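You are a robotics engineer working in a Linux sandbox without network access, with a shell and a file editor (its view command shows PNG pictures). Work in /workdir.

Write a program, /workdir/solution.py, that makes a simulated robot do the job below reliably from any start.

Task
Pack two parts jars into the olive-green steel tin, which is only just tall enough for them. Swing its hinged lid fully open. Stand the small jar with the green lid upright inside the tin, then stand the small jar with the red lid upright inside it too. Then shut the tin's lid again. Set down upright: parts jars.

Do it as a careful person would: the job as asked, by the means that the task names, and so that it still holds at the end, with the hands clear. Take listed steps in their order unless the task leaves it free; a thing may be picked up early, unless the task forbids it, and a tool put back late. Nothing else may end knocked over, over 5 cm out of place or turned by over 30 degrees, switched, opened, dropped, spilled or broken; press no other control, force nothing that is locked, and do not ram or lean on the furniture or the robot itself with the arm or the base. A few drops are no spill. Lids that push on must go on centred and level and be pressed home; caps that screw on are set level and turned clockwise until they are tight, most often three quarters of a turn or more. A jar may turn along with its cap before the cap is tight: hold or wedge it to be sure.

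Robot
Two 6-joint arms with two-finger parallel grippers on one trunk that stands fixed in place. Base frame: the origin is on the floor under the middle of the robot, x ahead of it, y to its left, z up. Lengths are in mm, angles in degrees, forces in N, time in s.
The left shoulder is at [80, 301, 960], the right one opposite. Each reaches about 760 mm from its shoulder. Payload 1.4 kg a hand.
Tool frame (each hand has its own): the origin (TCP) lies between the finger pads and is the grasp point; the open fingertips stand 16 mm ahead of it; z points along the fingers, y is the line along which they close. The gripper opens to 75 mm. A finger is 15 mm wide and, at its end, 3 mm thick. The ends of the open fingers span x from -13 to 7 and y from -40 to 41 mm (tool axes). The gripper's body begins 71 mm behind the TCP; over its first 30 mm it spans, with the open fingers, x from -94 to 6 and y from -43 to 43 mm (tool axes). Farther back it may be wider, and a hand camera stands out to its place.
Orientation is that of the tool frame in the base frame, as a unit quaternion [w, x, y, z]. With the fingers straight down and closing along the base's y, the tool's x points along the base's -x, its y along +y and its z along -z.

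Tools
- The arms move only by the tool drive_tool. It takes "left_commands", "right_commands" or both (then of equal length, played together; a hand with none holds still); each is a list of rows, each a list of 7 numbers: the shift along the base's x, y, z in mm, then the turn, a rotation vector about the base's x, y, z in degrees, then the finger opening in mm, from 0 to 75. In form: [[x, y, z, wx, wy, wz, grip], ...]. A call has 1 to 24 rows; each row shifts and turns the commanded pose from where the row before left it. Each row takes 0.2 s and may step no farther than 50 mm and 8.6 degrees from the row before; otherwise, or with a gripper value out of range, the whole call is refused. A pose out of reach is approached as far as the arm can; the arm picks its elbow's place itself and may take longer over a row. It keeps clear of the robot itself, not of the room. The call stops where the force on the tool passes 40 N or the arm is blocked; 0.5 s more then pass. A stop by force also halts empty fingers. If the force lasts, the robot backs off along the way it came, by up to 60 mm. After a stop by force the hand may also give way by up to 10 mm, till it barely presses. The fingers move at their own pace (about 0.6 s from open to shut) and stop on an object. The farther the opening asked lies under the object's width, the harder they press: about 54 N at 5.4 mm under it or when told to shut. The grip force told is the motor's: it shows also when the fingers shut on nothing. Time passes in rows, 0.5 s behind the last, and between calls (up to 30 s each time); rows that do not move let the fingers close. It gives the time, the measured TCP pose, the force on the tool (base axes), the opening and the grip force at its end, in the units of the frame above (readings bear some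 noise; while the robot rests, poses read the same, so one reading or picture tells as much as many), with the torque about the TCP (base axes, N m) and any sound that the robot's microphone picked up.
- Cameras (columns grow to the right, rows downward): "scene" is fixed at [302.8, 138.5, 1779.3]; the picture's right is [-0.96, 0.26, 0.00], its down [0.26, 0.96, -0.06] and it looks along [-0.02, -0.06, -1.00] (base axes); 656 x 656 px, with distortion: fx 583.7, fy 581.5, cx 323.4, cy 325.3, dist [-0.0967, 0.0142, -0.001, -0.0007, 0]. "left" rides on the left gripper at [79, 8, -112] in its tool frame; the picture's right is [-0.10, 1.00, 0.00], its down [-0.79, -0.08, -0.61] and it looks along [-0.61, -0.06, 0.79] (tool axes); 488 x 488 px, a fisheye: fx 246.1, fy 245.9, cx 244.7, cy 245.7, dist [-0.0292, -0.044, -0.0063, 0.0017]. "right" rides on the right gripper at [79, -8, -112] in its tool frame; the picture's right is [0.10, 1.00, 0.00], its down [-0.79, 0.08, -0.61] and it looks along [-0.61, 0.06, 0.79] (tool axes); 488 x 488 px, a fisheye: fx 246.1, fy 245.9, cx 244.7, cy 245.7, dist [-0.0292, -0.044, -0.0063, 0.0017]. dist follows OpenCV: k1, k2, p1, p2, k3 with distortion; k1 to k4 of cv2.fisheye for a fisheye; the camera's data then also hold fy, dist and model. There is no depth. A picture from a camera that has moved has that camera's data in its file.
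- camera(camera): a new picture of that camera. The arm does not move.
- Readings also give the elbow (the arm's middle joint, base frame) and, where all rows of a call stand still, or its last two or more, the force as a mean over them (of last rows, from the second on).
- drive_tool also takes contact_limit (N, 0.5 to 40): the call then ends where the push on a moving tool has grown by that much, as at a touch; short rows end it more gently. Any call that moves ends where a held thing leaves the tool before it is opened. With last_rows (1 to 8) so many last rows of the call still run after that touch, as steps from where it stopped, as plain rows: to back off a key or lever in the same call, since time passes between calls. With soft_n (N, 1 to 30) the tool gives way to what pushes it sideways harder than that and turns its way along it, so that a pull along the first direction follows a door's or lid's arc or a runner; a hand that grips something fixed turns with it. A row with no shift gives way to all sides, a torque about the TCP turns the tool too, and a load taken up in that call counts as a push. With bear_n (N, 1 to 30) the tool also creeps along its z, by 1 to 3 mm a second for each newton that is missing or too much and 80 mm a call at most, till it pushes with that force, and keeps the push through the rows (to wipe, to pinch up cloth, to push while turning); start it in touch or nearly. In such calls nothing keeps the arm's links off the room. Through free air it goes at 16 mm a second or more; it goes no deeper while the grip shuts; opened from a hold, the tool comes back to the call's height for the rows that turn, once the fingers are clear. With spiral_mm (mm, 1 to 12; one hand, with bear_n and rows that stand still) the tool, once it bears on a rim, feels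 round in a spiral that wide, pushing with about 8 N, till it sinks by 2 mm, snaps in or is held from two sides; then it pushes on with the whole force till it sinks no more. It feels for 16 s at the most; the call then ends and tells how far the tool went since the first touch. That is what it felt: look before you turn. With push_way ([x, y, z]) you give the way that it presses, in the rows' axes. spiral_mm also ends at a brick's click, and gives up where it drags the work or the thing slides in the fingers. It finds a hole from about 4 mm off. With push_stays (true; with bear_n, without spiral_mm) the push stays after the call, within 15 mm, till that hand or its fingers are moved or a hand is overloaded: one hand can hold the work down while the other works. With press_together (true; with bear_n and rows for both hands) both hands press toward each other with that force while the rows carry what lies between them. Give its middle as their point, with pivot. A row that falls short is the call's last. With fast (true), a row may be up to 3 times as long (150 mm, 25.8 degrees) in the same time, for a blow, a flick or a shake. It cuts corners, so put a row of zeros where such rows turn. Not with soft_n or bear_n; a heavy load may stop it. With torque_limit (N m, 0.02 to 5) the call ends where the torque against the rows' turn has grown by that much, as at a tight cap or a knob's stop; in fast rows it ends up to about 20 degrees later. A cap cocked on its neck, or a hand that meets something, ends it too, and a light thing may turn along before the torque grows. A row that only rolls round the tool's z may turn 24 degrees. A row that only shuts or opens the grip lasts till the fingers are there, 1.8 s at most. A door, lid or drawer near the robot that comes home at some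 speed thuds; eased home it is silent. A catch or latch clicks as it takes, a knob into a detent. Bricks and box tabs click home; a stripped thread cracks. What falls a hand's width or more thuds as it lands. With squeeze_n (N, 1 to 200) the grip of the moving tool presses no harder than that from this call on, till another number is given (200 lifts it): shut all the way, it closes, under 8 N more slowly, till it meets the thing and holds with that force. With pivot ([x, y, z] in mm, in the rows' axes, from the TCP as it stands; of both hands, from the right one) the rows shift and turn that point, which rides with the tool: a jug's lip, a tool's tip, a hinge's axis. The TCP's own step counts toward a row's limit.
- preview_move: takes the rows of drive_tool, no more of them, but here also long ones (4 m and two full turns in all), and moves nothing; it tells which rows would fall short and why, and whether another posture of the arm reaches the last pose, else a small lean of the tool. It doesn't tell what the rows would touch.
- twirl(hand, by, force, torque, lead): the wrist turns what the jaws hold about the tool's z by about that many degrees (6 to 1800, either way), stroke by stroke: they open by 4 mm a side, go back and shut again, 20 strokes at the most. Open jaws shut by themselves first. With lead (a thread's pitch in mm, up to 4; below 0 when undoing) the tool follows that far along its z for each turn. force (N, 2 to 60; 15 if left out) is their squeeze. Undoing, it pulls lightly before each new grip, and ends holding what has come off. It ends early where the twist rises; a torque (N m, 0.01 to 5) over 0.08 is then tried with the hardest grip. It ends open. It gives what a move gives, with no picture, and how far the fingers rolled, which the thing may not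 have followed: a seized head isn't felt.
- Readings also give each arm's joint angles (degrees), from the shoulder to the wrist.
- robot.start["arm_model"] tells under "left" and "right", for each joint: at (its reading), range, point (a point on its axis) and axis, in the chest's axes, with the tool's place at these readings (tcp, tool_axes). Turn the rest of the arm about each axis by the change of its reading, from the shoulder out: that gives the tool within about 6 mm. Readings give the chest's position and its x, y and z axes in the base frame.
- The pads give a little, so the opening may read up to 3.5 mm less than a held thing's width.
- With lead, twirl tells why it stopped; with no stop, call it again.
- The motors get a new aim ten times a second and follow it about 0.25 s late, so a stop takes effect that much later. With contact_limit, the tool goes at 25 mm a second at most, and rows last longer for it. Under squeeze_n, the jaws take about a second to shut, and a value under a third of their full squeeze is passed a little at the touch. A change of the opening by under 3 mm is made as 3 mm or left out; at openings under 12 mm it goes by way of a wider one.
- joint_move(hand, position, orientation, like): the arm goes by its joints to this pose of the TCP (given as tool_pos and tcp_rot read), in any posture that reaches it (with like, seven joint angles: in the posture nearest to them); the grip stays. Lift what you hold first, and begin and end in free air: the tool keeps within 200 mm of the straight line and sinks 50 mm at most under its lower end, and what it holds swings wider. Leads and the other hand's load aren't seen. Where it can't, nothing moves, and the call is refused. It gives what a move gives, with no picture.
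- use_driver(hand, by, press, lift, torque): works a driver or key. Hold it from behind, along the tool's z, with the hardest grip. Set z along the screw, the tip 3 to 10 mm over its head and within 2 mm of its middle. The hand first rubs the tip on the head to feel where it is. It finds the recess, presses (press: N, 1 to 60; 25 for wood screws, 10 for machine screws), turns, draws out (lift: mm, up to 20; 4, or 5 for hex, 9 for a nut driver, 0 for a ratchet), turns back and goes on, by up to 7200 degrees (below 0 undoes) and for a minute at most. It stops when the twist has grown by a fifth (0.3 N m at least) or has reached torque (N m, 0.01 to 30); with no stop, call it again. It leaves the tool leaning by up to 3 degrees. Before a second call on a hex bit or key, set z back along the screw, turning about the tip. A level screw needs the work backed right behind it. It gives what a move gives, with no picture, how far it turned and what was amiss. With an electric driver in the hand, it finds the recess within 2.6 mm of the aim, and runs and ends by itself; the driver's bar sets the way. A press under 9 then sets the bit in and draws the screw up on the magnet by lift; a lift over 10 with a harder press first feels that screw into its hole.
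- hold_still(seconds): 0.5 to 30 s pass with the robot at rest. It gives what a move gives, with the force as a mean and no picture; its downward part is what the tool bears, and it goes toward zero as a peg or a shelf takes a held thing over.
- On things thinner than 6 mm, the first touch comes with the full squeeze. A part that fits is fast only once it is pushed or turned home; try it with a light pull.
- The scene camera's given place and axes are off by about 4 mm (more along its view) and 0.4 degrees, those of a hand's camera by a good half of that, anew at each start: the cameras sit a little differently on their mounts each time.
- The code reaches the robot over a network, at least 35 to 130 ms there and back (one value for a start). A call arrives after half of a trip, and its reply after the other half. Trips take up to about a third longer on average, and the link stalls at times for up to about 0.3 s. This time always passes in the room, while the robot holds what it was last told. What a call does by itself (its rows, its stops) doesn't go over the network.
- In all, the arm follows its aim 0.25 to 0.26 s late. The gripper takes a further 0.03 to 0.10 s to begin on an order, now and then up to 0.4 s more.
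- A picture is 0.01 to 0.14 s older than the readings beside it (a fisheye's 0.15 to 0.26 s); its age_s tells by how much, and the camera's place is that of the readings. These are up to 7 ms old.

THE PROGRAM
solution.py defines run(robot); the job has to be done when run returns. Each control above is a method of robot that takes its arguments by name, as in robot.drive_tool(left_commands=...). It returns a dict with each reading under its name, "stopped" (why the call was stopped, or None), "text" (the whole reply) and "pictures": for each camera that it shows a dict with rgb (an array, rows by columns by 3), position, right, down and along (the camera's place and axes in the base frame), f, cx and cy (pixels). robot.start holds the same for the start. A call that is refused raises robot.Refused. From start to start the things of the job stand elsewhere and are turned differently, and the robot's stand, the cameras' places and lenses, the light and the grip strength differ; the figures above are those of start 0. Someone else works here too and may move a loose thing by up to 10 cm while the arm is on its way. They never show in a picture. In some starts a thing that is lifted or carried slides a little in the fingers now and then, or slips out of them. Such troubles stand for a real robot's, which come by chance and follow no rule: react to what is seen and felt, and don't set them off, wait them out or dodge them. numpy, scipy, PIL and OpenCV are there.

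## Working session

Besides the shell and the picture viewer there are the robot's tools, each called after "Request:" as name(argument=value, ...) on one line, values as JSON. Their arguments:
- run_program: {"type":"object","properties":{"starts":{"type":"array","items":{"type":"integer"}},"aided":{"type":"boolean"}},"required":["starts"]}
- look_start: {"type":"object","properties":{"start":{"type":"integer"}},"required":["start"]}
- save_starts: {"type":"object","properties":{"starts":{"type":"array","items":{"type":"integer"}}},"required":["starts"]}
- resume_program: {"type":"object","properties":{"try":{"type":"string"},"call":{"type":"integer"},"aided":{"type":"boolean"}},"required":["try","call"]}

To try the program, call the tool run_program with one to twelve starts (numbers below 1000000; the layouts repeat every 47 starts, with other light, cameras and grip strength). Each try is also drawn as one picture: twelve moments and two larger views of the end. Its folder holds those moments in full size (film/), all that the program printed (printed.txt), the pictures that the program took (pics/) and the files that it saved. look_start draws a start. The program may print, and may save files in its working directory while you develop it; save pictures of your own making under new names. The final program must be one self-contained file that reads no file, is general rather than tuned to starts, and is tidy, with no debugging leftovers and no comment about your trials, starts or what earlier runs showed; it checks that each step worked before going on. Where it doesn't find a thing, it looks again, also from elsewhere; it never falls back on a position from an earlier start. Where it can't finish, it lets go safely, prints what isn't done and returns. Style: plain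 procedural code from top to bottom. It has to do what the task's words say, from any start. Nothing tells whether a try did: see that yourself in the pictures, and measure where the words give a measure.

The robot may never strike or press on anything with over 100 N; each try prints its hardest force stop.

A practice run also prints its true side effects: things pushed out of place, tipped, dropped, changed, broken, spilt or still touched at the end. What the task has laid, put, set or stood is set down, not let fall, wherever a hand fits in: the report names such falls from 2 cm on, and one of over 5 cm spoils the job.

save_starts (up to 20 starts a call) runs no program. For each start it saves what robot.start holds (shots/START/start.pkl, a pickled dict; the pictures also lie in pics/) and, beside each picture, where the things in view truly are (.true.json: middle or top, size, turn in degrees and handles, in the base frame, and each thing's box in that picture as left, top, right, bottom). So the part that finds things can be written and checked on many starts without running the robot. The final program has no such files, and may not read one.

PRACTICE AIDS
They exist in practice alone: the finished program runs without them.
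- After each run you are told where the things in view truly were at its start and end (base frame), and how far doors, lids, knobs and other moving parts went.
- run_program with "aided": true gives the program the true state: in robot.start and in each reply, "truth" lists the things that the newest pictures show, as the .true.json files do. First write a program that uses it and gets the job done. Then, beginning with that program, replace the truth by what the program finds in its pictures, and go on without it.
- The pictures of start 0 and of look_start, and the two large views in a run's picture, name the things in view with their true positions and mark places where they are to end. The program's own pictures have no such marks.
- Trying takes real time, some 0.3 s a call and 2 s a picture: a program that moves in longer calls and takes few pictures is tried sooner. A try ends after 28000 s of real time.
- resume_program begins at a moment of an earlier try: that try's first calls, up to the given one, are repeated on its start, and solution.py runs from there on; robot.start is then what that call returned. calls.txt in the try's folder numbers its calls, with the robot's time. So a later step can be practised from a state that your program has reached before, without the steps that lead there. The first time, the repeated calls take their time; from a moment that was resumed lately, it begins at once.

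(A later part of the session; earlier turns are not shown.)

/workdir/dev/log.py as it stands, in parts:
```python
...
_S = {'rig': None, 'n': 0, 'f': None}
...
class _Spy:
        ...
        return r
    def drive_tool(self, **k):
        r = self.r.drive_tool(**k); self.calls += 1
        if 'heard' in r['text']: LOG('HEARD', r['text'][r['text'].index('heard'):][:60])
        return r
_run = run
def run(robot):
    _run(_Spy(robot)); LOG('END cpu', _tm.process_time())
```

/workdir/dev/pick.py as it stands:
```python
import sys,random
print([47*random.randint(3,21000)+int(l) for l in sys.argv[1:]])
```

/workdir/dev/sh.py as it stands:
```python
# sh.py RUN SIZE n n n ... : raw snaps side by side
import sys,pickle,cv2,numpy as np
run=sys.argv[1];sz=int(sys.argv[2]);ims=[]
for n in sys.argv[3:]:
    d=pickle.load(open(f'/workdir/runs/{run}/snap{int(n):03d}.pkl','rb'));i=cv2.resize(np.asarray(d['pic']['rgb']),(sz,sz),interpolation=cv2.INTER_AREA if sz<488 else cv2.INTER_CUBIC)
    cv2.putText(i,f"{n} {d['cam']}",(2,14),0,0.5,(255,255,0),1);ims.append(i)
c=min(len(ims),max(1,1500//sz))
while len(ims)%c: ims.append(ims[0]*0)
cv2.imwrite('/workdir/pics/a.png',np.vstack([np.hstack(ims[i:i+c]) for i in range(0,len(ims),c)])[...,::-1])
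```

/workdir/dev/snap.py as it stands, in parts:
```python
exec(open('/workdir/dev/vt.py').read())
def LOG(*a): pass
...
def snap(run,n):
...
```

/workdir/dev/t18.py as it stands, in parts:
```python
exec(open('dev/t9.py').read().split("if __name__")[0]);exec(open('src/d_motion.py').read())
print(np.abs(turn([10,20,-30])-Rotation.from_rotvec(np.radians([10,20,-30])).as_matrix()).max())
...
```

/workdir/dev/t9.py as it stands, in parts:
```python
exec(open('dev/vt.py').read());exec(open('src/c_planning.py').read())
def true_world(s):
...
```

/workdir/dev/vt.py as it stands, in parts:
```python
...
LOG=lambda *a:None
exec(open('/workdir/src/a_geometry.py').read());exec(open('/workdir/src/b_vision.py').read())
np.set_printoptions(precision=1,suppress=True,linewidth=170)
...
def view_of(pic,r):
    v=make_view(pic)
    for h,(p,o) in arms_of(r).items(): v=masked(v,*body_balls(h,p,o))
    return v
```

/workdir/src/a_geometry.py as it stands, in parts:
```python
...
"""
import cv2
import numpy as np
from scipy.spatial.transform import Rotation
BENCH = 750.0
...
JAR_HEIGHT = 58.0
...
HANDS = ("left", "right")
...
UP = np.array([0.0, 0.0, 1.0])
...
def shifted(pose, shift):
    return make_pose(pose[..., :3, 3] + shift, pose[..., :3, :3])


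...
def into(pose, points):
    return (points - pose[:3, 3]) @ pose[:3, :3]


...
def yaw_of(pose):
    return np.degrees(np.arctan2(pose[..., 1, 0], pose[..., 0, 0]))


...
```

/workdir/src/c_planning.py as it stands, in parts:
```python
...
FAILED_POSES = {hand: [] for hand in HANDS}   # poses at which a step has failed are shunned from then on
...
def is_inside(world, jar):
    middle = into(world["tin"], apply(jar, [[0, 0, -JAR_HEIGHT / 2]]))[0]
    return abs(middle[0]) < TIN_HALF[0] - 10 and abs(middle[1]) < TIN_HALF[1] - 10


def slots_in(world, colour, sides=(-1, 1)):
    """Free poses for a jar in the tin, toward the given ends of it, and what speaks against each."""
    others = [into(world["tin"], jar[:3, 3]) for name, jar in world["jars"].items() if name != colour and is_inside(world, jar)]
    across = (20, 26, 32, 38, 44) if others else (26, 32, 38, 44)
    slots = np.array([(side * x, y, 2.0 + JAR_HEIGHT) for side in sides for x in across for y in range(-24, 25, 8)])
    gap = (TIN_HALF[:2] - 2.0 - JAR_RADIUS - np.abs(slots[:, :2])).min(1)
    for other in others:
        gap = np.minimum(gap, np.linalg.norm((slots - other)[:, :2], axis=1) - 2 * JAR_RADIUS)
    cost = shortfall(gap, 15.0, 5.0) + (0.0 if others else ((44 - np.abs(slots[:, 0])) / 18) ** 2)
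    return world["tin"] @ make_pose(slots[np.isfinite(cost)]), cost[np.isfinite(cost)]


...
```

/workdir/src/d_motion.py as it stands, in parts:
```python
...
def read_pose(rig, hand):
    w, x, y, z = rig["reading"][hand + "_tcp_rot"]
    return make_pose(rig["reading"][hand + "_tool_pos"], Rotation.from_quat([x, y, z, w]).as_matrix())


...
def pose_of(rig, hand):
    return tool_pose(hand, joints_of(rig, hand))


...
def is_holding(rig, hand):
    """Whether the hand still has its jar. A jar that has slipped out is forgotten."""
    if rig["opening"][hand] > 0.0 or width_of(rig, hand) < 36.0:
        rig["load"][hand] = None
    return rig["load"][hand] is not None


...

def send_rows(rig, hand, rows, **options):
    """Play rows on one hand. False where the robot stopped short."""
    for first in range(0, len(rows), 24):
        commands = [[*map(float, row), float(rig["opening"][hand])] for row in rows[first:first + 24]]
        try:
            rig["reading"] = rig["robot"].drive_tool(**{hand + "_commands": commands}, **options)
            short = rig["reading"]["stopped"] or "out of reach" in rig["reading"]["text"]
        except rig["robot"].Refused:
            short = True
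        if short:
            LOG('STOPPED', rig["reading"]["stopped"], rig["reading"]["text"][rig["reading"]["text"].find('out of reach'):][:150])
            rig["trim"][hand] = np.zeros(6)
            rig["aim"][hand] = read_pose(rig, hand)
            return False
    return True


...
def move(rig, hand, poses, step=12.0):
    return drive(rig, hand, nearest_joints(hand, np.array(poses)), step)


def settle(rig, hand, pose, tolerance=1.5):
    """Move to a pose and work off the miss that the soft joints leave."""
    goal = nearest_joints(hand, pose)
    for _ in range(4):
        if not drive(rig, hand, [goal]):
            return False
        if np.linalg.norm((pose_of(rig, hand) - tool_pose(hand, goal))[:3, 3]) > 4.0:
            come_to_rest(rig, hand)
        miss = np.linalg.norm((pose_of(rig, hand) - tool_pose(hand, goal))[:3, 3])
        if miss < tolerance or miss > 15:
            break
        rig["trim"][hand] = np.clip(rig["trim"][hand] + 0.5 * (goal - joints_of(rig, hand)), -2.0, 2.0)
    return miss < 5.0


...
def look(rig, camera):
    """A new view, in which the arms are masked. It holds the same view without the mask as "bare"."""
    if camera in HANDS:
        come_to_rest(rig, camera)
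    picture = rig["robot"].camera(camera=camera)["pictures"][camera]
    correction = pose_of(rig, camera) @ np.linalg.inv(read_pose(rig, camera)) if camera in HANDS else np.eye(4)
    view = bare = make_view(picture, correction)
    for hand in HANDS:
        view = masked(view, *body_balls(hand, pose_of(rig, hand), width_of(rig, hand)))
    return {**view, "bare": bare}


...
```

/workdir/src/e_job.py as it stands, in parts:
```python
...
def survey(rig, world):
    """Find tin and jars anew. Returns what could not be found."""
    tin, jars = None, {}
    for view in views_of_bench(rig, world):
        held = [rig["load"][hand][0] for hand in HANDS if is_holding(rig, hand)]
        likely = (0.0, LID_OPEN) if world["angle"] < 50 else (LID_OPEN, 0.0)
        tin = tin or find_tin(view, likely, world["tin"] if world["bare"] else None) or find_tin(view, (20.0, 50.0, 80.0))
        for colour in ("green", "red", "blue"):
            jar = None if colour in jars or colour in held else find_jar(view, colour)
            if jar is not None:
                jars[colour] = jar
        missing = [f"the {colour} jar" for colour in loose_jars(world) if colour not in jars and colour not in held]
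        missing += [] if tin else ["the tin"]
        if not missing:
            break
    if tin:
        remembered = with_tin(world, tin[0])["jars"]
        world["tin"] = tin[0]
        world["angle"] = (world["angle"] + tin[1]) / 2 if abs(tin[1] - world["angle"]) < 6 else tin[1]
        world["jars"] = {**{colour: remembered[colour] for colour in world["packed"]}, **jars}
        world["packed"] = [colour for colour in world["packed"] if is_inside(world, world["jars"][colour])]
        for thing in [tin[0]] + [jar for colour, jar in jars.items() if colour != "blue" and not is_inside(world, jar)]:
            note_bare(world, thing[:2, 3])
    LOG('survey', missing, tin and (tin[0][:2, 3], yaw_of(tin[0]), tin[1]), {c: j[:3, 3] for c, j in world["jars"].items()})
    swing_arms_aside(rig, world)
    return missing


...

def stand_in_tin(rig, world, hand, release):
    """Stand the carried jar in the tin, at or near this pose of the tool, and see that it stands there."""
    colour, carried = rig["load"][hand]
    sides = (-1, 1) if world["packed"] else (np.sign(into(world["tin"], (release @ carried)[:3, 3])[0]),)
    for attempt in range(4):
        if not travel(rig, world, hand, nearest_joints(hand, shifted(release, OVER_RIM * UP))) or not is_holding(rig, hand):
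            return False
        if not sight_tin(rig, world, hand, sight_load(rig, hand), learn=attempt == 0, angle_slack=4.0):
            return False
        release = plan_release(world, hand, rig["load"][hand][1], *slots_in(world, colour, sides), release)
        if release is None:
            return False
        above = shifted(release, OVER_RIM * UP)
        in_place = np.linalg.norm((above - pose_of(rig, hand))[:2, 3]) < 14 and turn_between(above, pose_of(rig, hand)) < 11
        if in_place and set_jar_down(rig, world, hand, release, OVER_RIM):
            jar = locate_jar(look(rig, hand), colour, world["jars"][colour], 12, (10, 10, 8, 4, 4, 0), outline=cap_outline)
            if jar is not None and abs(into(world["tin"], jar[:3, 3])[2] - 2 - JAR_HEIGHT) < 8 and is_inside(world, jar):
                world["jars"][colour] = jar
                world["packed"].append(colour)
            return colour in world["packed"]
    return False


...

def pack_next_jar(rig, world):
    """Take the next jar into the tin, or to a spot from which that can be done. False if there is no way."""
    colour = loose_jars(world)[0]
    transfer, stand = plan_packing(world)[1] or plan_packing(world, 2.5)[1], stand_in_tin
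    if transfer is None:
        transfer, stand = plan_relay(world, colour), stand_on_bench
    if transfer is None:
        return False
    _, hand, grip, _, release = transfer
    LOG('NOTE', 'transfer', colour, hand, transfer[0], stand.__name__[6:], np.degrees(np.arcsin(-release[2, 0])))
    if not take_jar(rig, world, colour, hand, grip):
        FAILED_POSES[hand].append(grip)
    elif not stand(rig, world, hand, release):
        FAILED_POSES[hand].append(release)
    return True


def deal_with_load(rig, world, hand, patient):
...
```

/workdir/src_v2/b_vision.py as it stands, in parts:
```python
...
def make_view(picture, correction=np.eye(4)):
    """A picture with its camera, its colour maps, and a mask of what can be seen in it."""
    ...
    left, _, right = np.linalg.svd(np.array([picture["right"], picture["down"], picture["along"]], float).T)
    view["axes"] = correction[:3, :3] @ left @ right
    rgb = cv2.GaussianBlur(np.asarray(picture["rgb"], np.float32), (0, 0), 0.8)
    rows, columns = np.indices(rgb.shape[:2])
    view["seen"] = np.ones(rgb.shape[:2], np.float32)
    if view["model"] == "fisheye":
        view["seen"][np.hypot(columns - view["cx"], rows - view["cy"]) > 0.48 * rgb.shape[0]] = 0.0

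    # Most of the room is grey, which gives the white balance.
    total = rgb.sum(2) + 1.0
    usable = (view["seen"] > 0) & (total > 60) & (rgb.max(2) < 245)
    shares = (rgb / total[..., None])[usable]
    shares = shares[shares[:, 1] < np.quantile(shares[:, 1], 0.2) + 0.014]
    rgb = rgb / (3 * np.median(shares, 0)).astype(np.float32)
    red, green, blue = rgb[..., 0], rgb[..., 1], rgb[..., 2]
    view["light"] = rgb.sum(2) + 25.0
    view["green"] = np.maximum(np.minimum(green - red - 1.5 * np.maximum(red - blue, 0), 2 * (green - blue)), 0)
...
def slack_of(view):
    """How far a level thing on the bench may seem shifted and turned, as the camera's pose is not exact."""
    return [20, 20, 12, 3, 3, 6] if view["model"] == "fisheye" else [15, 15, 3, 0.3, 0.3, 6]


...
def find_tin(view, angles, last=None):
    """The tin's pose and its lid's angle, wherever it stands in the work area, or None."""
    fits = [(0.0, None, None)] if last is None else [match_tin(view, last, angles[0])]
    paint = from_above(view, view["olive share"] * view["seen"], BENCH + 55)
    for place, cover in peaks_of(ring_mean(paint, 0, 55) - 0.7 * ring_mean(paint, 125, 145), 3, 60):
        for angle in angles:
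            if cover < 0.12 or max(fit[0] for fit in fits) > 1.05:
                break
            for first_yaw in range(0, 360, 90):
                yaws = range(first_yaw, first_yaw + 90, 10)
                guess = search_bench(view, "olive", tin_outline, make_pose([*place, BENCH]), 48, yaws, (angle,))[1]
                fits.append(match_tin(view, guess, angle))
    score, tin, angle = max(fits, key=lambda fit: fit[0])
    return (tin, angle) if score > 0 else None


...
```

```bash
cd /workdir; rm -rf src_v3; cp -r src src_v3; python3 - <<'E'
import re
def sub(f,a,b,n=1):
    s=open(f).read(); assert s.count(a)>=1,(f,a); open(f,'w').write(s.replace(a,b) if n==0 else s.replace(a,b,n))
D='src/d_motion.py'
sub(D,'''def send_rows(rig, hand, rows, **options):''','''def take_up_aim(rig, hand):
    """After a move that fell short the commanded pose is not known, so the tool's present pose is commanded."""
    reading = rig["reading"]
    rig["aim"][hand], rig["trim"][hand] = read_pose(rig, hand), np.zeros(6)
    with contextlib.suppress(rig["robot"].Refused):
        reply = rig["robot"].joint_move(hand=hand, position=reading[hand + "_tool_pos"],
                                        orientation=reading[hand + "_tcp_rot"], like=reading[hand + "_joint angles"])
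        rig["reading"] = {**reply, "stopped": reading["stopped"]}


def send_rows(rig, hand, rows, **options):''')
sub(D,'''            rig["trim"][hand] = np.zeros(6)
            rig["aim"][hand] = read_pose(rig, hand)
            return False''','''            take_up_aim(rig, hand)
            return False''')
sub(D,'''    return miss < 5.0
''','''    if miss >= 5.0:
        LOG('NOTE', 'settle missed', miss)
        take_up_aim(rig, hand)
    return miss < 5.0
''')
sub(D,'''    correction = pose_of(rig, camera) @ np.linalg.inv(read_pose(rig, camera)) if camera in HANDS else np.eye(4)
    view = bare = make_view(picture, correction)''','''    correction = pose_of(rig, camera) @ np.linalg.inv(read_pose(rig, camera)) if camera in HANDS else np.eye(4)
    view = bare = {**make_view(picture, correction), "from hand": camera in HANDS}''')
A='src/a_geometry.py'
sub(A,'import cv2\n','import contextlib\n\nimport cv2\n')
B='src/b_vision.py'
sub(B,'''if view["model"] == "fisheye" else [15''','''if view["from hand"] else [15''')
sub(B,'''    # Most of the room is grey''','''    view["blown out"] = cv2.morphologyEx((rgb.min(2) > 246).astype(np.float32), cv2.MORPH_OPEN, np.ones((9, 9)))

    # Most of the room is grey''')
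sub(B,'''    fits = [(0.0, None, None)] if last is None''','''    view = {**view, "seen": view["seen"] * (1 - view["blown out"])}
    fits = [(0.0, None, None)] if last is None''')
sub('dev/vt.py',"v=make_view(pic)","v={**make_view(pic),'from hand':pic.get('model')=='fisheye'}")
sub('dev/log.py','''    def drive_tool(self, **k):
''','''    def joint_move(self, **k):
        self.calls += 1; LOG('NOTE', 'joint_move'); return self.r.joint_move(**k)
    def drive_tool(self, **k):
        if FAULT:
            r = _fault(self, k)
            if r is not None: return r
''')
sub('dev/log.py','_run = run\n','''FAULT = None
def _fault(spy, k):
    hand = 'left' if 'left_commands' in k else 'right'; rows = k[hand + '_commands']; load = _S['rig']['load'][hand]
    if 'plan' not in _S:
        rnd = np.random.default_rng(int(abs(spy.start['left_tool_pos'][0] * 10 + spy.start['right_tool_pos'][1] * 70)) + FAULT['seed'])
        _S['plan'] = [str(rnd.choice(FAULT['colours'])), int(rnd.integers(*FAULT['rows']))]; LOG('NOTE', 'fault plan', _S['plan'])
    if load is None or load[0] != _S['plan'][0] or rows[0][6] > 0: return None
    n = _S['plan'][1]; _S['plan'][1] -= len(rows)
    if n >= len(rows): return None
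    _S['plan'][0] = None
    rows = [list(x) for x in rows[:n + 3]]
    for x in rows[n:]: x[6] = 62.0
    spy.r.drive_tool(**{hand + '_commands': rows[:24]}); spy.calls += 2
    r = spy.r.drive_tool(**{hand + '_commands': [[0, 0, 0, 0, 0, 0, 62.0]] * 2 + [[0, 0, 0, 0, 0, 0, 0.0]] * 4})
    LOG('NOTE', 'FAULT drop', r[hand + '_tool_pos'], r[hand + '_width'])
    return {**r, 'stopped': 'the held thing left the tool'}
_run = run
''')
E
cat > dev/build.sh <<'E'
#!/bin/sh
# build.sh [python statement for dev, e.g. "FAULT=dict(seed=0,colours=['red'],rows=(10,40))"]
cd /workdir && cat src/[a-e]_*.py dev/log.py > solution.py && echo "$1" >> solution.py && python3 -c "exec(open('solution.py').read())"
E
cat > dev/t31.py <<'E'
# tin finding in all first scene snaps of unaided runs + blown-out share
exec(open('/workdir/dev/snap.py').read())
for run,n in [('021_start170329',1),('021_start170329',3),('021_start170329',8),('021_start170329',70),('021_start170329',72),('021_start170329',73),('010_start13',1),('021_start165489',1),('021_start165489',19)]:
    v,d,rig=snap(run,n)
    r=find_tin(v,(0.,100.));r2=None if r else find_tin(v,(20.,50.,80.))
    f=lambda r:r and (r[0][:2,3],round(yaw_of(r[0]),1),round(r[1],1))
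    print(run,n,d['cam'],int(v['blown out'].sum()),f(r),f(r2))
E
python3 dev/t31.py
```

```text
021_start170329 1 scene 30693 None None
021_start170329 3 left 0 (array([561.3,  82.4]), np.float64(-53.6), np.float64(-0.7)) None
021_start170329 8 right 0 (array([555.4,  66.2]), np.float64(-53.7), np.float64(-0.0)) None
021_start170329 70 scene 22620 (array([560. ,  83.7]), np.float64(-51.8), np.float64(100.0)) None
021_start170329 72 left 0 (array([547.9,  71.7]), np.float64(-52.2), np.float64(98.1)) None
021_start170329 73 right 0 (array([561.1,  70. ]), np.float64(-53.2), np.float64(98.4)) None
010_start13 1 scene 8140 (array([447.3, 136.3]), np.float64(-160.8), np.float64(1.0)) None
021_start165489 1 scene 733 (array([570.5, -43.7]), np.float64(77.0), np.float64(0.2)) None
021_start165489 19 scene 0 (array([533.7, -44.7]), np.float64(91.6), np.float64(97.4)) None
```

```bash
cd /workdir; cat > dev/ed.py <<'E'
def sub(f,a,b,n=1):
    s=open('/workdir/src/'+f).read() if '/' not in f else open(f).read()
    assert s.count(a)>=1,(f,a)
    assert n==0 or s.count(a)==1,('several',f,a)
    open('/workdir/src/'+f if '/' not in f else f,'w').write(s.replace(a,b))
A,B,C,D,E='a_geometry.py','b_vision.py','c_planning.py','d_motion.py','e_job.py'
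E
python3 - <<'E'
exec(open('/workdir/dev/ed.py').read())
sub(E,'''        tin = tin or find_tin(view, likely, world["tin"] if world["bare"] else None) or find_tin(view, (20.0, 50.0, 80.0))
''','''        ajar = (20.0, 50.0, 80.0) if view["from hand"] else (80.0,)
        tin = tin or find_tin(view, likely, world["tin"] if world["bare"] else None) or find_tin(view, ajar)
''')
sub(E,'''        world["packed"] = [colour for colour in world["packed"] if is_inside(world, world["jars"][colour])]
''','''        world["packed"] = [colour for colour in world["jars"] if colour != "blue" and stands_in_tin(world, world["jars"][colour])
                           and (colour in world["packed"] or world["angle"] > 60)]
''')
sub(C,'''def slots_in(world''','''def is_upright(jar):
    return jar[2, 2] > 0.9


def stands_in_tin(world, jar):
    return is_upright(jar) and is_inside(world, jar)


def slots_in(world''')
sub(E,'''            if jar is not None and abs(into(world["tin"], jar[:3, 3])[2] - 2 - JAR_HEIGHT) < 8 and is_inside(world, jar):''',
'''            if jar is not None and abs(into(world["tin"], jar[:3, 3])[2] - 2 - JAR_HEIGHT) < 8 and stands_in_tin(world, jar):''')
sub(E,'''    elif not stand(rig, world, hand, release):
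        FAILED_POSES[hand].append(release)
    return True
''','''    elif not stand(rig, world, hand, release):
        FAILED_POSES[hand].append(release)
    rise_from_lost_jar(rig, world, hand, colour)
    return True
''')
sub(E,'''def pack_next_jar(rig, world):''','''def rise_from_lost_jar(rig, world, hand, colour):
    """A jar that has slipped out lies somewhere under the hand, which therefore leaves straight upward."""
    if colour not in world["jars"] and not is_holding(rig, hand):
        here = pose_of(rig, hand)
        move(rig, hand, [shifted(here, height * UP) for height in np.linspace(0, max(BENCH + 150 - here[2, 3], 0), 5)[1:]])


def pack_next_jar(rig, world):''')
sub(E,'''        stand_in_tin(rig, world, hand, release)


''','''        stand_in_tin(rig, world, hand, release)
    rise_from_lost_jar(rig, world, hand, colour)


''')
E
dev/build.sh "FAULT=dict(seed=0,colours=['green','red'],rows=(8,75))"; python3 dev/pick.py 0 3 8 11 14 17
```

```text
[931775, 70785, 202860, 851698, 209540, 910172]
```

Request:
run_program(starts=[931775,70785,202860,851698,209540,910172], aided=true)

```text
start 931775: the program ran to its end; ended at 206 s after 119 calls; force stops 0; side effects: none; picture: runs/023_start931775/film.png
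truly, at the start (base frame, mm): battery tin lid middle [412.0, 159.0, 814.0], turned to -0.0 degrees (shut 0.0, open 100.0); M5 parts jar middle [476.0, 33.0, 777.0], turned -45.0 degrees; steel battery tin top [412.0, 153.0, 752.0], turned -175.0 degrees; M3 parts jar middle [235.0, 274.0, 777.0], turned -45.0 degrees; red jar lid middle [235.0, 274.0, 802.0], turned -45.0 degrees; circuit board middle [421.0, 392.0, 756.0], turned -53.0 degrees; circuit board middle [368.0, 445.0, 756.0], turned -39.0 degrees; steel battery tin middle [412.0, 153.0, 781.0], turned -175.0 degrees; parts dish middle [483.0, 344.0, 762.0], turned -45.0 degrees; blue jar lid middle [568.0, -30.0, 802.0], turned -45.0 degrees; radio throttle stick middle [571.0, 297.0, 811.0], turned to -25.0 degrees (shut -25.0, open 25.0); M2 parts jar middle [568.0, -30.0, 777.0], turned -45.0 degrees; green jar lid middle [476.0, 33.0, 802.0], turned -45.0 degrees; radio yaw gimbal middle [580.0, 305.0, 788.0], turned to 0.0 degrees (shut -25.0, open 25.0); radio arm switch middle [594.0, 337.0, 803.0], turned to -20.0 degrees (shut -20.0, open 20.0); solder wire tube middle [455.0, 537.0, 757.0], turned 25.0 degrees
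truly, at the end (base frame, mm): battery tin lid middle [411.0, 156.0, 814.0], turned to -0.0 degrees (shut 0.0, open 100.0); steel battery tin top [412.0, 150.0, 752.0], turned -174.0 degrees; M3 parts jar middle [431.0, 162.0, 779.0], turned 13.0 degrees; circuit board middle [368.0, 445.0, 756.0], turned -39.0 degrees; circuit board middle [421.0, 392.0, 756.0], turned -53.0 degrees; solder wire tube middle [455.0, 537.0, 757.0], turned 25.0 degrees; iron stand middle [375.0, 615.0, 775.0], turned -45.0 degrees; soldering iron cord middle [214.0, 647.0, 756.0]; parts dish middle [483.0, 344.0, 762.0], turned -45.0 degrees; nail brush middle [520.0, 499.0, 767.0], turned 35.0 degrees; green jar lid middle [370.0, 156.0, 804.0], turned -144.0 degrees; red jar lid middle [431.0, 162.0, 804.0], turned 13.0 degrees; radio throttle stick middle [571.0, 297.0, 811.0], turned to -25.0 degrees (shut -25.0, open 25.0); steel battery tin middle [412.0, 150.0, 781.0], turned -174.0 degrees; insulating tape middle [573.0, 431.0, 759.0], turned -45.0 degrees; brass wool middle [513.0, 633.0, 769.0], slid to -0.0 (shut 0.0, open 7.0)
truly, parts that move: battery tin lid turns from 0 (shut) to 100 (open) degrees: -0 at the start, -0 to 98.8 on the way, -0 at the end; radio throttle stick turns from -25 (shut) to 25 (open) degrees: -25 at the start, -25 to -25 on the way, -25 at the end; radio yaw gimbal turns from -25 (shut) to 25 (open) degrees: 0 at the start, 0 to 0 on the way, 0 at the end; radio arm switch turns from -20 (shut) to 20 (open) degrees: -20 at the start, -20 to -20 on the way, -20 at the end; soldering station switch turns from -20 (shut) to 20 (open) degrees: -20 at the start, -20 to -20 on the way, -20 at the end; radio power button slides from 0 (shut) to 2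 (open) mm: -0 at the start, -0 to -0 on the way, -0 at the end; radio pitch stick turns from -25 (shut) to 25 (open) degrees: -0 at the start, -0 to -0 on the way, -0 at the end; radio roll gimbal turns from -25 (shut) to 25 (open) degrees: 0 at the start, 0 to 0 on the way, 0 at the end
Done: both jars stand in the tin and its lid is shut.

start 70785: the program ran to its end; ended at 207 s after 110 calls; force stops 0; side effects: screw jar2 was dropped, not set down; M3 parts jar was let fall 5 cm into its place; picture: runs/023_start70785/film.png
truly, at the start (base frame, mm): battery tin lid middle [451.0, -29.0, 814.0], turned to -0.0 degrees (shut 0.0, open 100.0); M5 parts jar middle [621.0, -100.0, 777.0], turned -45.0 degrees; M3 parts jar middle [380.0, 140.0, 777.0], turned -45.0 degrees; red jar lid middle [380.0, 140.0, 802.0], turned -45.0 degrees; steel battery tin middle [447.0, -25.0, 781.0], turned 51.0 degrees; radio throttle stick middle [536.0, 262.0, 811.0], turned to -25.0 degrees (shut -25.0, open 25.0); parts dish middle [447.0, 309.0, 762.0], turned -45.0 degrees; circuit board middle [385.0, 357.0, 756.0], turned -53.0 degrees; radio yaw gimbal middle [544.0, 270.0, 788.0], turned to 0.0 degrees (shut -25.0, open 25.0); radio power button middle [574.0, 235.0, 792.0], slid to -0.0 (shut 0.0, open 2.0); circuit board middle [332.0, 410.0, 756.0], turned -39.0 degrees; radio controller middle [579.0, 240.0, 774.0], turned -45.0 degrees; radio pitch stick middle [609.0, 205.0, 814.0], turned to -0.0 degrees (shut -25.0, open 25.0); radio roll gimbal middle [609.0, 205.0, 788.0], turned to 0.0 degrees (shut -25.0, open 25.0)
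truly, at the end (base frame, mm): battery tin lid middle [447.0, -24.0, 814.0], turned to -0.0 degrees (shut 0.0, open 100.0); steel battery tin top [443.0, -21.0, 752.0], turned 51.0 degrees; circuit board middle [332.0, 410.0, 756.0], turned -39.0 degrees; circuit board middle [385.0, 357.0, 756.0], turned -53.0 degrees; solder wire tube middle [419.0, 501.0, 757.0], turned 25.0 degrees; nail brush middle [484.0, 463.0, 767.0], turned 35.0 degrees; parts dish middle [447.0, 309.0, 762.0], turned -45.0 degrees; brass wool tip cleaner middle [477.0, 598.0, 761.0], turned -45.0 degrees; insulating tape middle [537.0, 396.0, 759.0], turned -45.0 degrees; radio throttle stick middle [536.0, 262.0, 811.0], turned to -25.0 degrees (shut -25.0, open 25.0); radio yaw gimbal middle [544.0, 270.0, 788.0], turned to 0.0 degrees (shut -25.0, open 25.0); radio power button middle [574.0, 235.0, 792.0], slid to -0.0 (shut 0.0, open 2.0); radio controller middle [579.0, 240.0, 774.0], turned -45.0 degrees
truly, parts that move: battery tin lid turns from 0 (shut) to 100 (open) degrees: -0 at the start, -0 to 100 on the way, -0 at the end; radio throttle stick turns from -25 (shut) to 25 (open) degrees: -25 at the start, -25 to -25 on the way, -25 at the end; radio yaw gimbal turns from -25 (shut) to 25 (open) degrees: 0 at the start, 0 to 0 on the way, 0 at the end; radio power button slides from 0 (shut) to 2 (open) mm: -0 at the start, -0 to -0 on the way, -0 at the end; radio pitch stick turns from -25 (shut) to 25 (open) degrees: -0 at the start, -0 to -0 on the way, -0 at the end; radio roll gimbal turns from -25 (shut) to 25 (open) degrees: 0 at the start, 0 to 0 on the way, 0 at the end; soldering station switch turns from -20 (shut) to 20 (open) degrees: -20 at the start, -20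 to -20 on the way, -20 at the end; brass wool slides from 0 (shut) to 7 (open) mm: -0 at the start, -0 to -0 on the way, -0 at the end
Done: both jars stand in the tin and its lid is shut.

start 202860: the program ran to its end; ended at 265 s after 150 calls; force stops 0; side effects: none; picture: runs/023_start202860/film.png
truly, at the start (base frame, mm): battery tin lid middle [508.0, -40.0, 814.0], turned to -0.0 degrees (shut 0.0, open 100.0); M5 parts jar middle [556.0, -188.0, 777.0], turned -45.0 degrees; M3 parts jar middle [315.0, 52.0, 777.0], turned -45.0 degrees; red jar lid middle [315.0, 52.0, 802.0], turned -45.0 degrees; steel battery tin middle [503.0, -42.0, 781.0], turned 106.0 degrees; green jar lid middle [556.0, -188.0, 802.0], turned -45.0 degrees; radio throttle stick middle [465.0, 262.0, 811.0], turned to -25.0 degrees (shut -25.0, open 25.0); radio pitch stick middle [539.0, 205.0, 814.0], turned to -0.0 degrees (shut -25.0, open 25.0); radio power button middle [503.0, 235.0, 792.0], slid to -0.0 (shut 0.0, open 2.0); radio yaw gimbal middle [474.0, 270.0, 788.0], turned to 0.0 degrees (shut -25.0, open 25.0); parts dish middle [377.0, 309.0, 762.0], turned -45.0 degrees; radio controller middle [508.0, 240.0, 774.0], turned -45.0 degrees; radio roll gimbal middle [539.0, 205.0, 788.0], turned to 0.0 degrees (shut -25.0, open 25.0); circuit board middle [315.0, 357.0, 756.0], turned -53.0 degrees; battery checker middle [576.0, 82.0, 766.0], turned 45.0 degrees; blue jar lid middle [648.0, -251.0, 802.0], turned -45.0 degrees
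truly, at the end (base frame, mm): battery tin lid middle [506.0, -43.0, 814.0], turned to -0.0 degrees (shut 0.0, open 100.0); M5 parts jar middle [521.0, -77.0, 779.0], turned 49.0 degrees; steel battery tin top [500.0, -44.0, 752.0], turned 105.0 degrees; M3 parts jar middle [495.0, -22.0, 779.0], turned 2.0 degrees; circuit board middle [261.0, 410.0, 756.0], turned -39.0 degrees; soldering iron middle [277.0, 588.0, 790.0], turned 45.0 degrees; solder wire tube middle [349.0, 501.0, 757.0], turned 25.0 degrees; circuit board middle [315.0, 357.0, 756.0], turned -53.0 degrees; nail brush middle [413.0, 463.0, 767.0], turned 35.0 degrees; iron stand middle [268.0, 580.0, 775.0], turned -45.0 degrees; parts dish middle [377.0, 309.0, 762.0], turned -45.0 degrees; brass wool middle [406.0, 598.0, 769.0], slid to -0.0 (shut 0.0, open 7.0); insulating tape middle [467.0, 396.0, 759.0], turned -45.0 degrees; soldering station switch middle [269.0, 720.0, 833.0], turned to -20.0 degrees (shut -20.0, open 20.0); brass wool tip cleaner middle [406.0, 598.0, 761.0], turned -45.0 degrees; radio throttle stick middle [465.0, 262.0, 811.0], turned to -25.0 degrees (shut -25.0, open 25.0)
truly, parts that move: battery tin lid turns from 0 (shut) to 100 (open) degrees: -0 at the start, -0 to 100 on the way, -0 at the end; radio throttle stick turns from -25 (shut) to 25 (open) degrees: -25 at the start, -25 to -25 on the way, -25 at the end; radio pitch stick turns from -25 (shut) to 25 (open) degrees: -0 at the start, -0 to -0 on the way, -0 at the end; radio power button slides from 0 (shut) to 2 (open) mm: -0 at the start, -0 to -0 on the way, -0 at the end; radio yaw gimbal turns from -25 (shut) to 25 (open) degrees: 0 at the start, 0 to 0 on the way, 0 at the end; radio roll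 gimbal turns from -25 (shut) to 25 (open) degrees: 0 at the start, 0 to 0 on the way, 0 at the end; brass wool slides from 0 (shut) to 7 (open) mm: -0 at the start, -0 to -0 on the way, -0 at the end; soldering station switch turns from -20 (shut) to 20 (open) degrees: -20 at the start, -20 to -20 on the way, -20 at the end
Done: both jars stand in the tin and its lid is shut.

start 851698: the program ran to its end; ended at 185 s after 110 calls; force stops 0; side effects: none; picture: runs/023_start851698/film.png
truly, at the start (base frame, mm): battery tin lid middle [462.0, -76.0, 814.0], turned to -0.0 degrees (shut 0.0, open 100.0); M5 parts jar middle [637.0, -198.0, 777.0], turned -45.0 degrees; M3 parts jar middle [397.0, 42.0, 777.0], turned -45.0 degrees; red jar lid middle [397.0, 42.0, 802.0], turned -45.0 degrees; steel battery tin middle [461.0, -82.0, 781.0], turned 172.0 degrees; parts dish middle [447.0, 309.0, 762.0], turned -45.0 degrees; circuit board middle [385.0, 357.0, 756.0], turned -53.0 degrees; green jar lid middle [637.0, -198.0, 802.0], turned -45.0 degrees; radio yaw gimbal middle [544.0, 270.0, 788.0], turned to 0.0 degrees (shut -25.0, open 25.0); radio power button middle [574.0, 235.0, 792.0], slid to -0.0 (shut 0.0, open 2.0); circuit board middle [332.0, 410.0, 756.0], turned -39.0 degrees; radio controller middle [579.0, 240.0, 774.0], turned -45.0 degrees; radio pitch stick middle [609.0, 205.0, 814.0], turned to -0.0 degrees (shut -25.0, open 25.0); radio roll gimbal middle [609.0, 205.0, 788.0], turned to 0.0 degrees (shut -25.0, open 25.0)
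truly, at the end (base frame, mm): battery tin lid middle [461.0, -80.0, 814.0], turned to -0.0 degrees (shut 0.0, open 100.0); M3 parts jar middle [434.0, -76.0, 779.0], turned -4.0 degrees; circuit board middle [332.0, 410.0, 756.0], turned -39.0 degrees; soldering iron middle [348.0, 589.0, 790.0], turned 45.0 degrees; circuit board middle [385.0, 357.0, 756.0], turned -53.0 degrees; solder wire tube middle [419.0, 501.0, 757.0], turned 25.0 degrees; iron stand middle [339.0, 580.0, 775.0], turned -45.0 degrees; soldering iron cord middle [178.0, 612.0, 756.0]; nail brush middle [484.0, 463.0, 767.0], turned 35.0 degrees; parts dish middle [447.0, 309.0, 762.0], turned -45.0 degrees; brass wool middle [477.0, 598.0, 769.0], slid to -0.0 (shut 0.0, open 7.0); brass wool tip cleaner middle [477.0, 598.0, 761.0], turned -45.0 degrees; insulating tape middle [537.0, 396.0, 759.0], turned -45.0 degrees; radio throttle stick middle [536.0, 262.0, 811.0], turned to -25.0 degrees (shut -25.0, open 25.0); radio yaw gimbal middle [544.0, 270.0, 788.0], turned to 0.0 degrees (shut -25.0, open 25.0); soldering station middle [339.0, 764.0, 785.0], turned -45.0 degrees
truly, parts that move: battery tin lid turns from 0 (shut) to 100 (open) degrees: -0 at the start, -0 to 99.9 on the way, -0 at the end; radio yaw gimbal turns from -25 (shut) to 25 (open) degrees: 0 at the start, 0 to 0 on the way, 0 at the end; radio power button slides from 0 (shut) to 2 (open) mm: -0 at the start, -0 to -0 on the way, -0 at the end; radio pitch stick turns from -25 (shut) to 25 (open) degrees: -0 at the start, -0 to -0 on the way, -0 at the end; radio roll gimbal turns from -25 (shut) to 25 (open) degrees: 0 at the start, 0 to 0 on the way, 0 at the end; brass wool slides from 0 (shut) to 7 (open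) mm: -0 at the start, -0 to -0 on the way, -0 at the end; radio throttle stick turns from -25 (shut) to 25 (open) degrees: -25 at the start, -25 to -25 on the way, -25 at the end; soldering temperature dial turns from -125 (shut) to 125 (open) degrees: -125 at the start, -125 to -125 on the way, -125 at the end
Done: both jars stand in the tin and its lid is shut.

start 209540: the program ran to its end; ended at 232 s after 125 calls; force stops 0; side effects: screw jar2 tipped; screw jar2 was dropped, not set down; picture: runs/023_start209540/film.png
truly, at the start (base frame, mm): battery tin lid middle [465.0, -83.0, 814.0], turned to -0.0 degrees (shut 0.0, open 100.0); M5 parts jar middle [619.0, -102.0, 777.0], turned -45.0 degrees; M3 parts jar middle [378.0, 138.0, 777.0], turned -45.0 degrees; red jar lid middle [378.0, 138.0, 802.0], turned -45.0 degrees; steel battery tin middle [460.0, -80.0, 781.0], turned 60.0 degrees; green jar lid middle [619.0, -102.0, 802.0], turned -45.0 degrees; radio throttle stick middle [536.0, 262.0, 811.0], turned to -25.0 degrees (shut -25.0, open 25.0); parts dish middle [447.0, 309.0, 762.0], turned -45.0 degrees; circuit board middle [385.0, 357.0, 756.0], turned -53.0 degrees; radio yaw gimbal middle [544.0, 270.0, 788.0], turned to 0.0 degrees (shut -25.0, open 25.0); radio power button middle [574.0, 235.0, 792.0], slid to -0.0 (shut 0.0, open 2.0); radio pitch stick middle [609.0, 205.0, 814.0], turned to -0.0 degrees (shut -25.0, open 25.0); radio controller middle [579.0, 240.0, 774.0], turned -45.0 degrees; radio arm switch middle [559.0, 302.0, 803.0], turned to -20.0 degrees (shut -20.0, open 20.0); circuit board middle [332.0, 410.0, 756.0], turned -39.0 degrees; radio roll gimbal middle [609.0, 205.0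, 788.0], turned to 0.0 degrees (shut -25.0, open 25.0)
truly, at the end (base frame, mm): battery tin lid middle [400.0, -44.0, 875.0], turned to 98.9 degrees (shut 0.0, open 100.0); M5 parts jar middle [487.0, -48.0, 779.0], turned -14.0 degrees; steel battery tin top [458.0, -78.0, 752.0], turned 60.0 degrees; M3 parts jar middle [418.0, 103.0, 772.0], turned -106.0 degrees; circuit board middle [332.0, 410.0, 756.0], turned -39.0 degrees; soldering iron middle [348.0, 589.0, 790.0], turned 45.0 degrees; circuit board middle [385.0, 357.0, 756.0], turned -53.0 degrees; solder wire tube middle [419.0, 501.0, 757.0], turned 25.0 degrees; iron stand middle [339.0, 580.0, 775.0], turned -45.0 degrees; soldering iron cord middle [178.0, 612.0, 756.0]; nail brush middle [484.0, 463.0, 767.0], turned 35.0 degrees; parts dish middle [447.0, 309.0, 762.0], turned -45.0 degrees; soldering station switch middle [340.0, 720.0, 833.0], turned to -20.0 degrees (shut -20.0, open 20.0); brass wool middle [477.0, 598.0, 769.0], slid to -0.0 (shut 0.0, open 7.0); brass wool tip cleaner middle [477.0, 598.0, 761.0], turned -45.0 degrees; soldering temperature dial middle [307.0, 762.0, 828.0], turned to -125.0 degrees (shut -125.0, open 125.0)
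truly, parts that move: battery tin lid turns from 0 (shut) to 100 (open) degrees: -0 at the start, -0 to 98.9 on the way, 98.9 at the end; radio throttle stick turns from -25 (shut) to 25 (open) degrees: -25 at the start, -25 to -25 on the way, -25 at the end; radio yaw gimbal turns from -25 (shut) to 25 (open) degrees: 0 at the start, 0 to 0 on the way, 0 at the end; radio power button slides from 0 (shut) to 2 (open) mm: -0 at the start, -0 to -0 on the way, -0 at the end; radio pitch stick turns from -25 (shut) to 25 (open) degrees: -0 at the start, -0 to -0 on the way, -0 at the end; radio arm switch turns from -20 (shut) to 20 (open) degrees: -20 at the start, -20 to -20 on the way, -20 at the end; radio roll gimbal turns from -25 (shut) to 25 (open) degrees: 0 at the start, 0 to 0 on the way, 0 at the end; brass wool slides from 0 (shut) to 7 (open) mm: -0 at the start, -0 to -0 on the way, -0 at the end
Not done, as the red jar could not be found: the red jar does not stand in the tin, the lid is not shut.

start 910172: the program ran to its end; ended at 231 s after 127 calls; force stops 0; side effects: screw jar3 was dropped, not set down; M5 parts jar was let fall 7 cm into its place; picture: runs/023_start910172/film.png
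truly, at the start (base frame, mm): battery tin lid middle [361.0, 133.0, 814.0], turned to -0.0 degrees (shut 0.0, open 100.0); M5 parts jar middle [490.0, -51.0, 777.0], turned -45.0 degrees; M3 parts jar middle [250.0, 189.0, 777.0], turned -45.0 degrees; red jar lid middle [250.0, 189.0, 802.0], turned -45.0 degrees; steel battery tin middle [366.0, 130.0, 781.0], turned -117.0 degrees; parts dish middle [412.0, 345.0, 762.0], turned -45.0 degrees; green jar lid middle [490.0, -51.0, 802.0], turned -45.0 degrees; circuit board middle [350.0, 393.0, 756.0], turned -53.0 degrees; radio yaw gimbal middle [509.0, 306.0, 788.0], turned to 0.0 degrees (shut -25.0, open 25.0); radio power button middle [539.0, 270.0, 792.0], slid to -0.0 (shut 0.0, open 2.0); radio pitch stick middle [574.0, 241.0, 814.0], turned to -0.0 degrees (shut -25.0, open 25.0); radio controller middle [543.0, 275.0, 774.0], turned -45.0 degrees; circuit board middle [297.0, 446.0, 756.0], turned -39.0 degrees; radio roll gimbal middle [574.0, 241.0, 788.0], turned to 0.0 degrees (shut -25.0, open 25.0); insulating tape middle [502.0, 432.0, 759.0], turned -45.0 degrees; blue jar lid middle [582.0, -115.0, 802.0], turned -45.0 degrees
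truly, at the end (base frame, mm): battery tin lid middle [366.0, 133.0, 814.0], turned to -0.0 degrees (shut 0.0, open 100.0); M5 parts jar middle [354.0, 95.0, 779.0], turned 38.0 degrees; M3 parts jar middle [365.0, 163.0, 779.0], turned 5.0 degrees; circuit board middle [297.0, 446.0, 756.0], turned -39.0 degrees; soldering iron middle [313.0, 624.0, 790.0], turned 45.0 degrees; circuit board middle [350.0, 393.0, 756.0], turned -53.0 degrees; solder wire tube middle [384.0, 537.0, 757.0], turned 25.0 degrees; iron stand middle [304.0, 615.0, 775.0], turned -45.0 degrees; nail brush middle [449.0, 499.0, 767.0], turned 35.0 degrees; parts dish middle [412.0, 345.0, 762.0], turned -45.0 degrees; soldering iron cord middle [143.0, 647.0, 756.0]; radio throttle stick middle [501.0, 297.0, 811.0], turned to -25.0 degrees (shut -25.0, open 25.0); insulating tape middle [502.0, 432.0, 759.0], turned -45.0 degrees; brass wool middle [442.0, 633.0, 769.0], slid to -0.0 (shut 0.0, open 7.0); radio arm switch middle [523.0, 337.0, 803.0], turned to -20.0 degrees (shut -20.0, open 20.0); brass wool tip cleaner middle [442.0, 633.0, 761.0], turned -45.0 degrees
truly, parts that move: battery tin lid turns from 0 (shut) to 100 (open) degrees: -0 at the start, -0 to 98.9 on the way, -0 at the end; radio yaw gimbal turns from -25 (shut) to 25 (open) degrees: 0 at the start, 0 to 0 on the way, 0 at the end; radio power button slides from 0 (shut) to 2 (open) mm: -0 at the start, -0 to -0 on the way, -0 at the end; radio pitch stick turns from -25 (shut) to 25 (open) degrees: -0 at the start, -0 to -0 on the way, -0 at the end; radio roll gimbal turns from -25 (shut) to 25 (open) degrees: 0 at the start, 0 to 0 on the way, 0 at the end; brass wool slides from 0 (shut) to 7 (open) mm: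 -0 at the start, -0 to -0 on the way, -0 at the end; radio throttle stick turns from -25 (shut) to 25 (open) degrees: -25 at the start, -25 to -25 on the way, -25 at the end; radio arm switch turns from -20 (shut) to 20 (open) degrees: -20 at the start, -20 to -20 on the way, -20 at the end
Done: both jars stand in the tin and its lid is shut.
```

```bash
cd /workdir; python3 dev/brief.py runs/023_*; grep -n "SNAP\|TRUTH" runs/023_start209540/log.txt | tail -22 | cut -c1-200
```

```text
023_start202860 [NOTE fault plan (red 15)] . S pin@37 lid=90.7 led@54 lid=100.0 . S [NOTE transfer green right 0.75 in_tin 30.00] gri45.1@88 low44.8@107 . S [NOTE transfer red left 0.25 in_tin 30.00] gri44.5@146 [NOTE FAULT drop (463.90 55.50 998.90) 0.00] [STOPPED the held thing left the tool ]] [NOTE joint_move] . S [NOTE transfer red left 0.61 in_tin 45.00] <red [315, 52, 802]->[476, 75, 802]> gri45.4@186 low45.1@199 . S pin@239 [HEARD heard: thud] led@253 lid=-0.0 . S END 265.1 cpu 10.86
023_start209540 [NOTE fault plan (red 9)] . S pin@33 lid=84.0 led@46 lid=98.8 . S [NOTE transfer green right 0.54 in_tin 35.00] gri43.7@85 low43.7@100 . S [NOTE transfer red right 0.12 in_tin 20.00] gri45.3@133 [NOTE FAULT drop (370.50 106.80 960.30) 0.00] [STOPPED the held thing left the tool ]] [NOTE joint_move] . . <red [378, 138, 802]->[442, 96, 772]> TILT89 TILT89 TILT89 TILT89 S! (the red jar END 232.0 cpu 10.04
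023_start70785 [NOTE fault plan (red 39)] . S pin@31 lid=90.9 led@46 lid=99.6 . S [NOTE transfer green right 0.54 in_tin 35.00] gri45.4@78 low45.4@93 . S [NOTE transfer red right 0.24 in_tin 20.00] gri45.1@126 [NOTE FAULT drop (429.40 -54.80 843.40) 0.00] [STOPPED the held thing left the tool ]] [NOTE joint_move] low!!0.00@144 . S pin@176 led@193 lid=-0.0 . S END 206.5 cpu 10.68
023_start851698 [NOTE fault plan (green 64)] . S pin@31 lid=88.9 led@43 lid=99.7 . S [NOTE transfer green right 0.46 in_tin 30.00] gri44.6@71 low44.6@86 . S [NOTE transfer red right 0.09 in_tin 15.00] gri45.4@120 low45.4@136 . S pin@161 led@175 lid=-0.0 . S END 184.7 cpu 8.59
023_start910172 [NOTE fault plan (green 33)] . S . S pin@50 lid=86.6 tin?0.74/0.67@60.7 led@67 lid=98.8 . S [NOTE transfer green right 0.29 in_tin 15.00] gri44.0@101 [NOTE FAULT drop (334.60 108.70 884.70) 0.00] [STOPPED the held thing left the tool ]] [NOTE joint_move] . S [NOTE transfer red left 0.05 in_tin 25.00] gri46.0@149 TILT6 . TILT12 S low45.6@174 . S tin?0.74/0.80@197.5 pin@205 [HEARD heard: thud] led@219 lid=-0.0 . S END 231.0 cpu 14.68
023_start931775 [NOTE fault plan (red 67)] . S pin@26 lid=85.3 led@39 lid=98.5 . S [NOTE transfer green right 1.29 in_tin 45.00] gri44.5@77 low44.5@100 . S [NOTE transfer red left 0.29 in_tin -5.00] gri45.2@134 low45.2@152 . S pin@180 [HEARD heard: thud] led@193 lid=-0.0 . S END 206.2 cpu 8.21
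57: 124.8 SNAP 13 right call 74
58: 124.8 TRUTH lid=98.9 red=[378.0, 138.0, 802.0] yaw -45.0 green=[487.0, -48.0, 804.0] yaw -14.0 steel=[458.0, -78.0, 781.0] yaw 60.0
66: 150.8 SNAP 14 scene call 87
67: 150.8 TRUTH lid=98.9
70: 156.7 SNAP 15 scene call 90
71: 156.7 TRUTH lid=98.9
73: 164.0 SNAP 16 left call 94
74: 164.0 TRUTH lid=98.9 red=[442.0, 96.0, 772.0] yaw -106.0 tilt 89 green=[487.0, -48.0, 804.0] yaw -14.0
77: 175.3 SNAP 17 right call 99
78: 175.3 TRUTH lid=98.9 green=[487.0, -48.0, 804.0] yaw -14.0 steel=[458.0, -78.0, 781.0] yaw 60.0
81: 185.8 SNAP 18 left call 103
82: 185.8 TRUTH lid=98.9 red=[442.0, 96.0, 772.0] yaw -106.0 tilt 89 green=[487.0, -48.0, 804.0] yaw -14.0 steel=[458.0, -78.0, 781.0] yaw 60.0
85: 198.5 SNAP 19 right call 108
86: 198.5 TRUTH lid=98.9 steel=[458.0, -78.0, 781.0] yaw 60.0 green=[487.0, -48.0, 804.0] yaw -14.0 red=[442.0, 96.0, 772.0] yaw -106.0 tilt 89
89: 208.5 SNAP 20 left call 112
90: 208.5 TRUTH lid=98.9 red=[442.0, 96.0, 772.0] yaw -106.0 tilt 89
93: 216.4 SNAP 21 right call 116
94: 216.4 TRUTH lid=98.9 steel=[458.0, -78.0, 781.0] yaw 60.0 green=[487.0, -48.0, 804.0] yaw -14.0
97: 223.3 SNAP 22 left call 120
98: 223.3 TRUTH lid=98.9
101: 229.2 SNAP 23 right call 124
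102: 229.2 TRUTH lid=98.9
```

```bash
cd /workdir; python3 dev/sh.py 023_start209540 490 14 16 18; grep -v travel runs/023_start910172/log.txt | sed -n '3,12p;36,62p' | cut -c1-200
```

```text
   8.6 TRUTH lid=-0.0 red=[250.0, 189.0, 802.0] yaw -45.0
   8.6 survey () ([374.2 123.8] -117.05 0.17) {green:[499. -59. 808.] red:[257.5 181.9 808. ] blue:[ 591.5 -122.7 808. ]}
   8.6 tin place 1.51
  19.6 SNAP 2 right call 7
  19.6 TRUTH lid=-0.0 steel=[366.0, 130.0, 781.0] yaw -117.0 red=[250.0, 189.0, 802.0] yaw -45.0 green=[490.0, -51.0, 802.0] yaw -45.0
  19.6 locate_tin 0.95 0.85 [-12.1 24.5 6.8] [ 2.6 -0.9 -1.9] 0.20
  27.5 SNAP 3 scene call 11
  27.5 TRUTH lid=-0.0 red=[250.0, 189.0, 802.0] yaw -45.0
  27.5 survey () ([374.2 123.8] -117.08 0.22) {green:[499.1 -59. 808. ] red:[257.5 182.2 808. ] blue:[ 591.5 -122.5 808. ]}
  27.5 tin place 1.77
  90.3 TRUTH lid=98.8 green=[490.0, -51.0, 802.0] yaw -45.0 steel=[371.0, 132.0, 781.0] yaw -119.0
  90.3 locate_jar green 1.00 1.00 [0.1 0.3 0.9] [-0.3 -0.5 0. ]
 101.2 grip True 44.00 15.90 [0. 1.3 1.3]
 109.9 SNAP 11 right call 59
 109.9 TRUTH lid=98.8 green=[359.0, 95.0, 884.0] yaw 37.0 tilt 1 steel=[371.0, 132.0, 781.0] yaw -119.0 red=[250.0, 189.0, 802.0] yaw -45.0
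 109.9 locate_jar green 0.98 1.00 [-1.2 1.6 -0.4] [ 0.7 -0.4 0. ]
 109.9 locate_tin 0.98 0.57 [-14.3 8.9 -2. ] [ 0.1 -0.4 -0.1] 98.98
 109.9 calibrate right [-1.1 0.3 0.5 1.7 0.3 -2.9]
 109.9 release 0.83
 109.9 NOTE FAULT drop (334.60 108.70 884.70) 0.00
 117.0 STOPPED the held thing left the tool ]
 117.0 NOTE joint_move
 126.1 SNAP 12 scene call 66
 126.1 TRUTH lid=98.8 red=[250.0, 189.0, 802.0] yaw -45.0
 126.1 survey () ([378.4 125.7] -118.90 98.82) {green:[361.6 89.8 808. ] red:[257.5 182.1 808. ] blue:[ 591.5 -122.5 808. ]}
 126.1 NOTE transfer red left 0.05 in_tin 25.00
 133.7 SNAP 13 left call 70
 133.7 TRUTH lid=98.8 red=[250.0, 189.0, 802.0] yaw -45.0 green=[353.0, 97.0, 804.0] yaw 38.0 steel=[371.0, 132.0, 781.0] yaw -119.0
 133.7 locate_jar red 1.00 1.00 [-16.5 13.5 -6.1] [0. 2. 0.]
 139.5 SNAP 14 left call 76
 139.5 TRUTH lid=98.8 red=[250.0, 189.0, 802.0] yaw -45.0 green=[353.0, 97.0, 804.0] yaw 38.0 steel=[371.0, 132.0, 781.0] yaw -119.0
 139.5 locate_jar red 1.00 1.00 [ 4. -1.2 -2. ] [0.5 3.2 0. ]
 149.1 grip True 46.00 15.50 [ 1. -0.4 0.4]
 156.5 SNAP 15 left call 86
 156.5 TRUTH lid=98.8 red=[368.0, 151.0, 894.0] yaw 36.0 tilt 6 green=[353.0, 97.0, 804.0] yaw 38.0 steel=[371.0, 132.0, 781.0] yaw -119.0
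 156.5 locate_jar red 0.97 1.00 [ 0.1 -0. 0.5] [-2.7 2. 0.1]
 156.5 locate_tin 0.99 0.78 [-13.6 20. -10.6] [ 2.6 3.8 -0.6] 98.14
```

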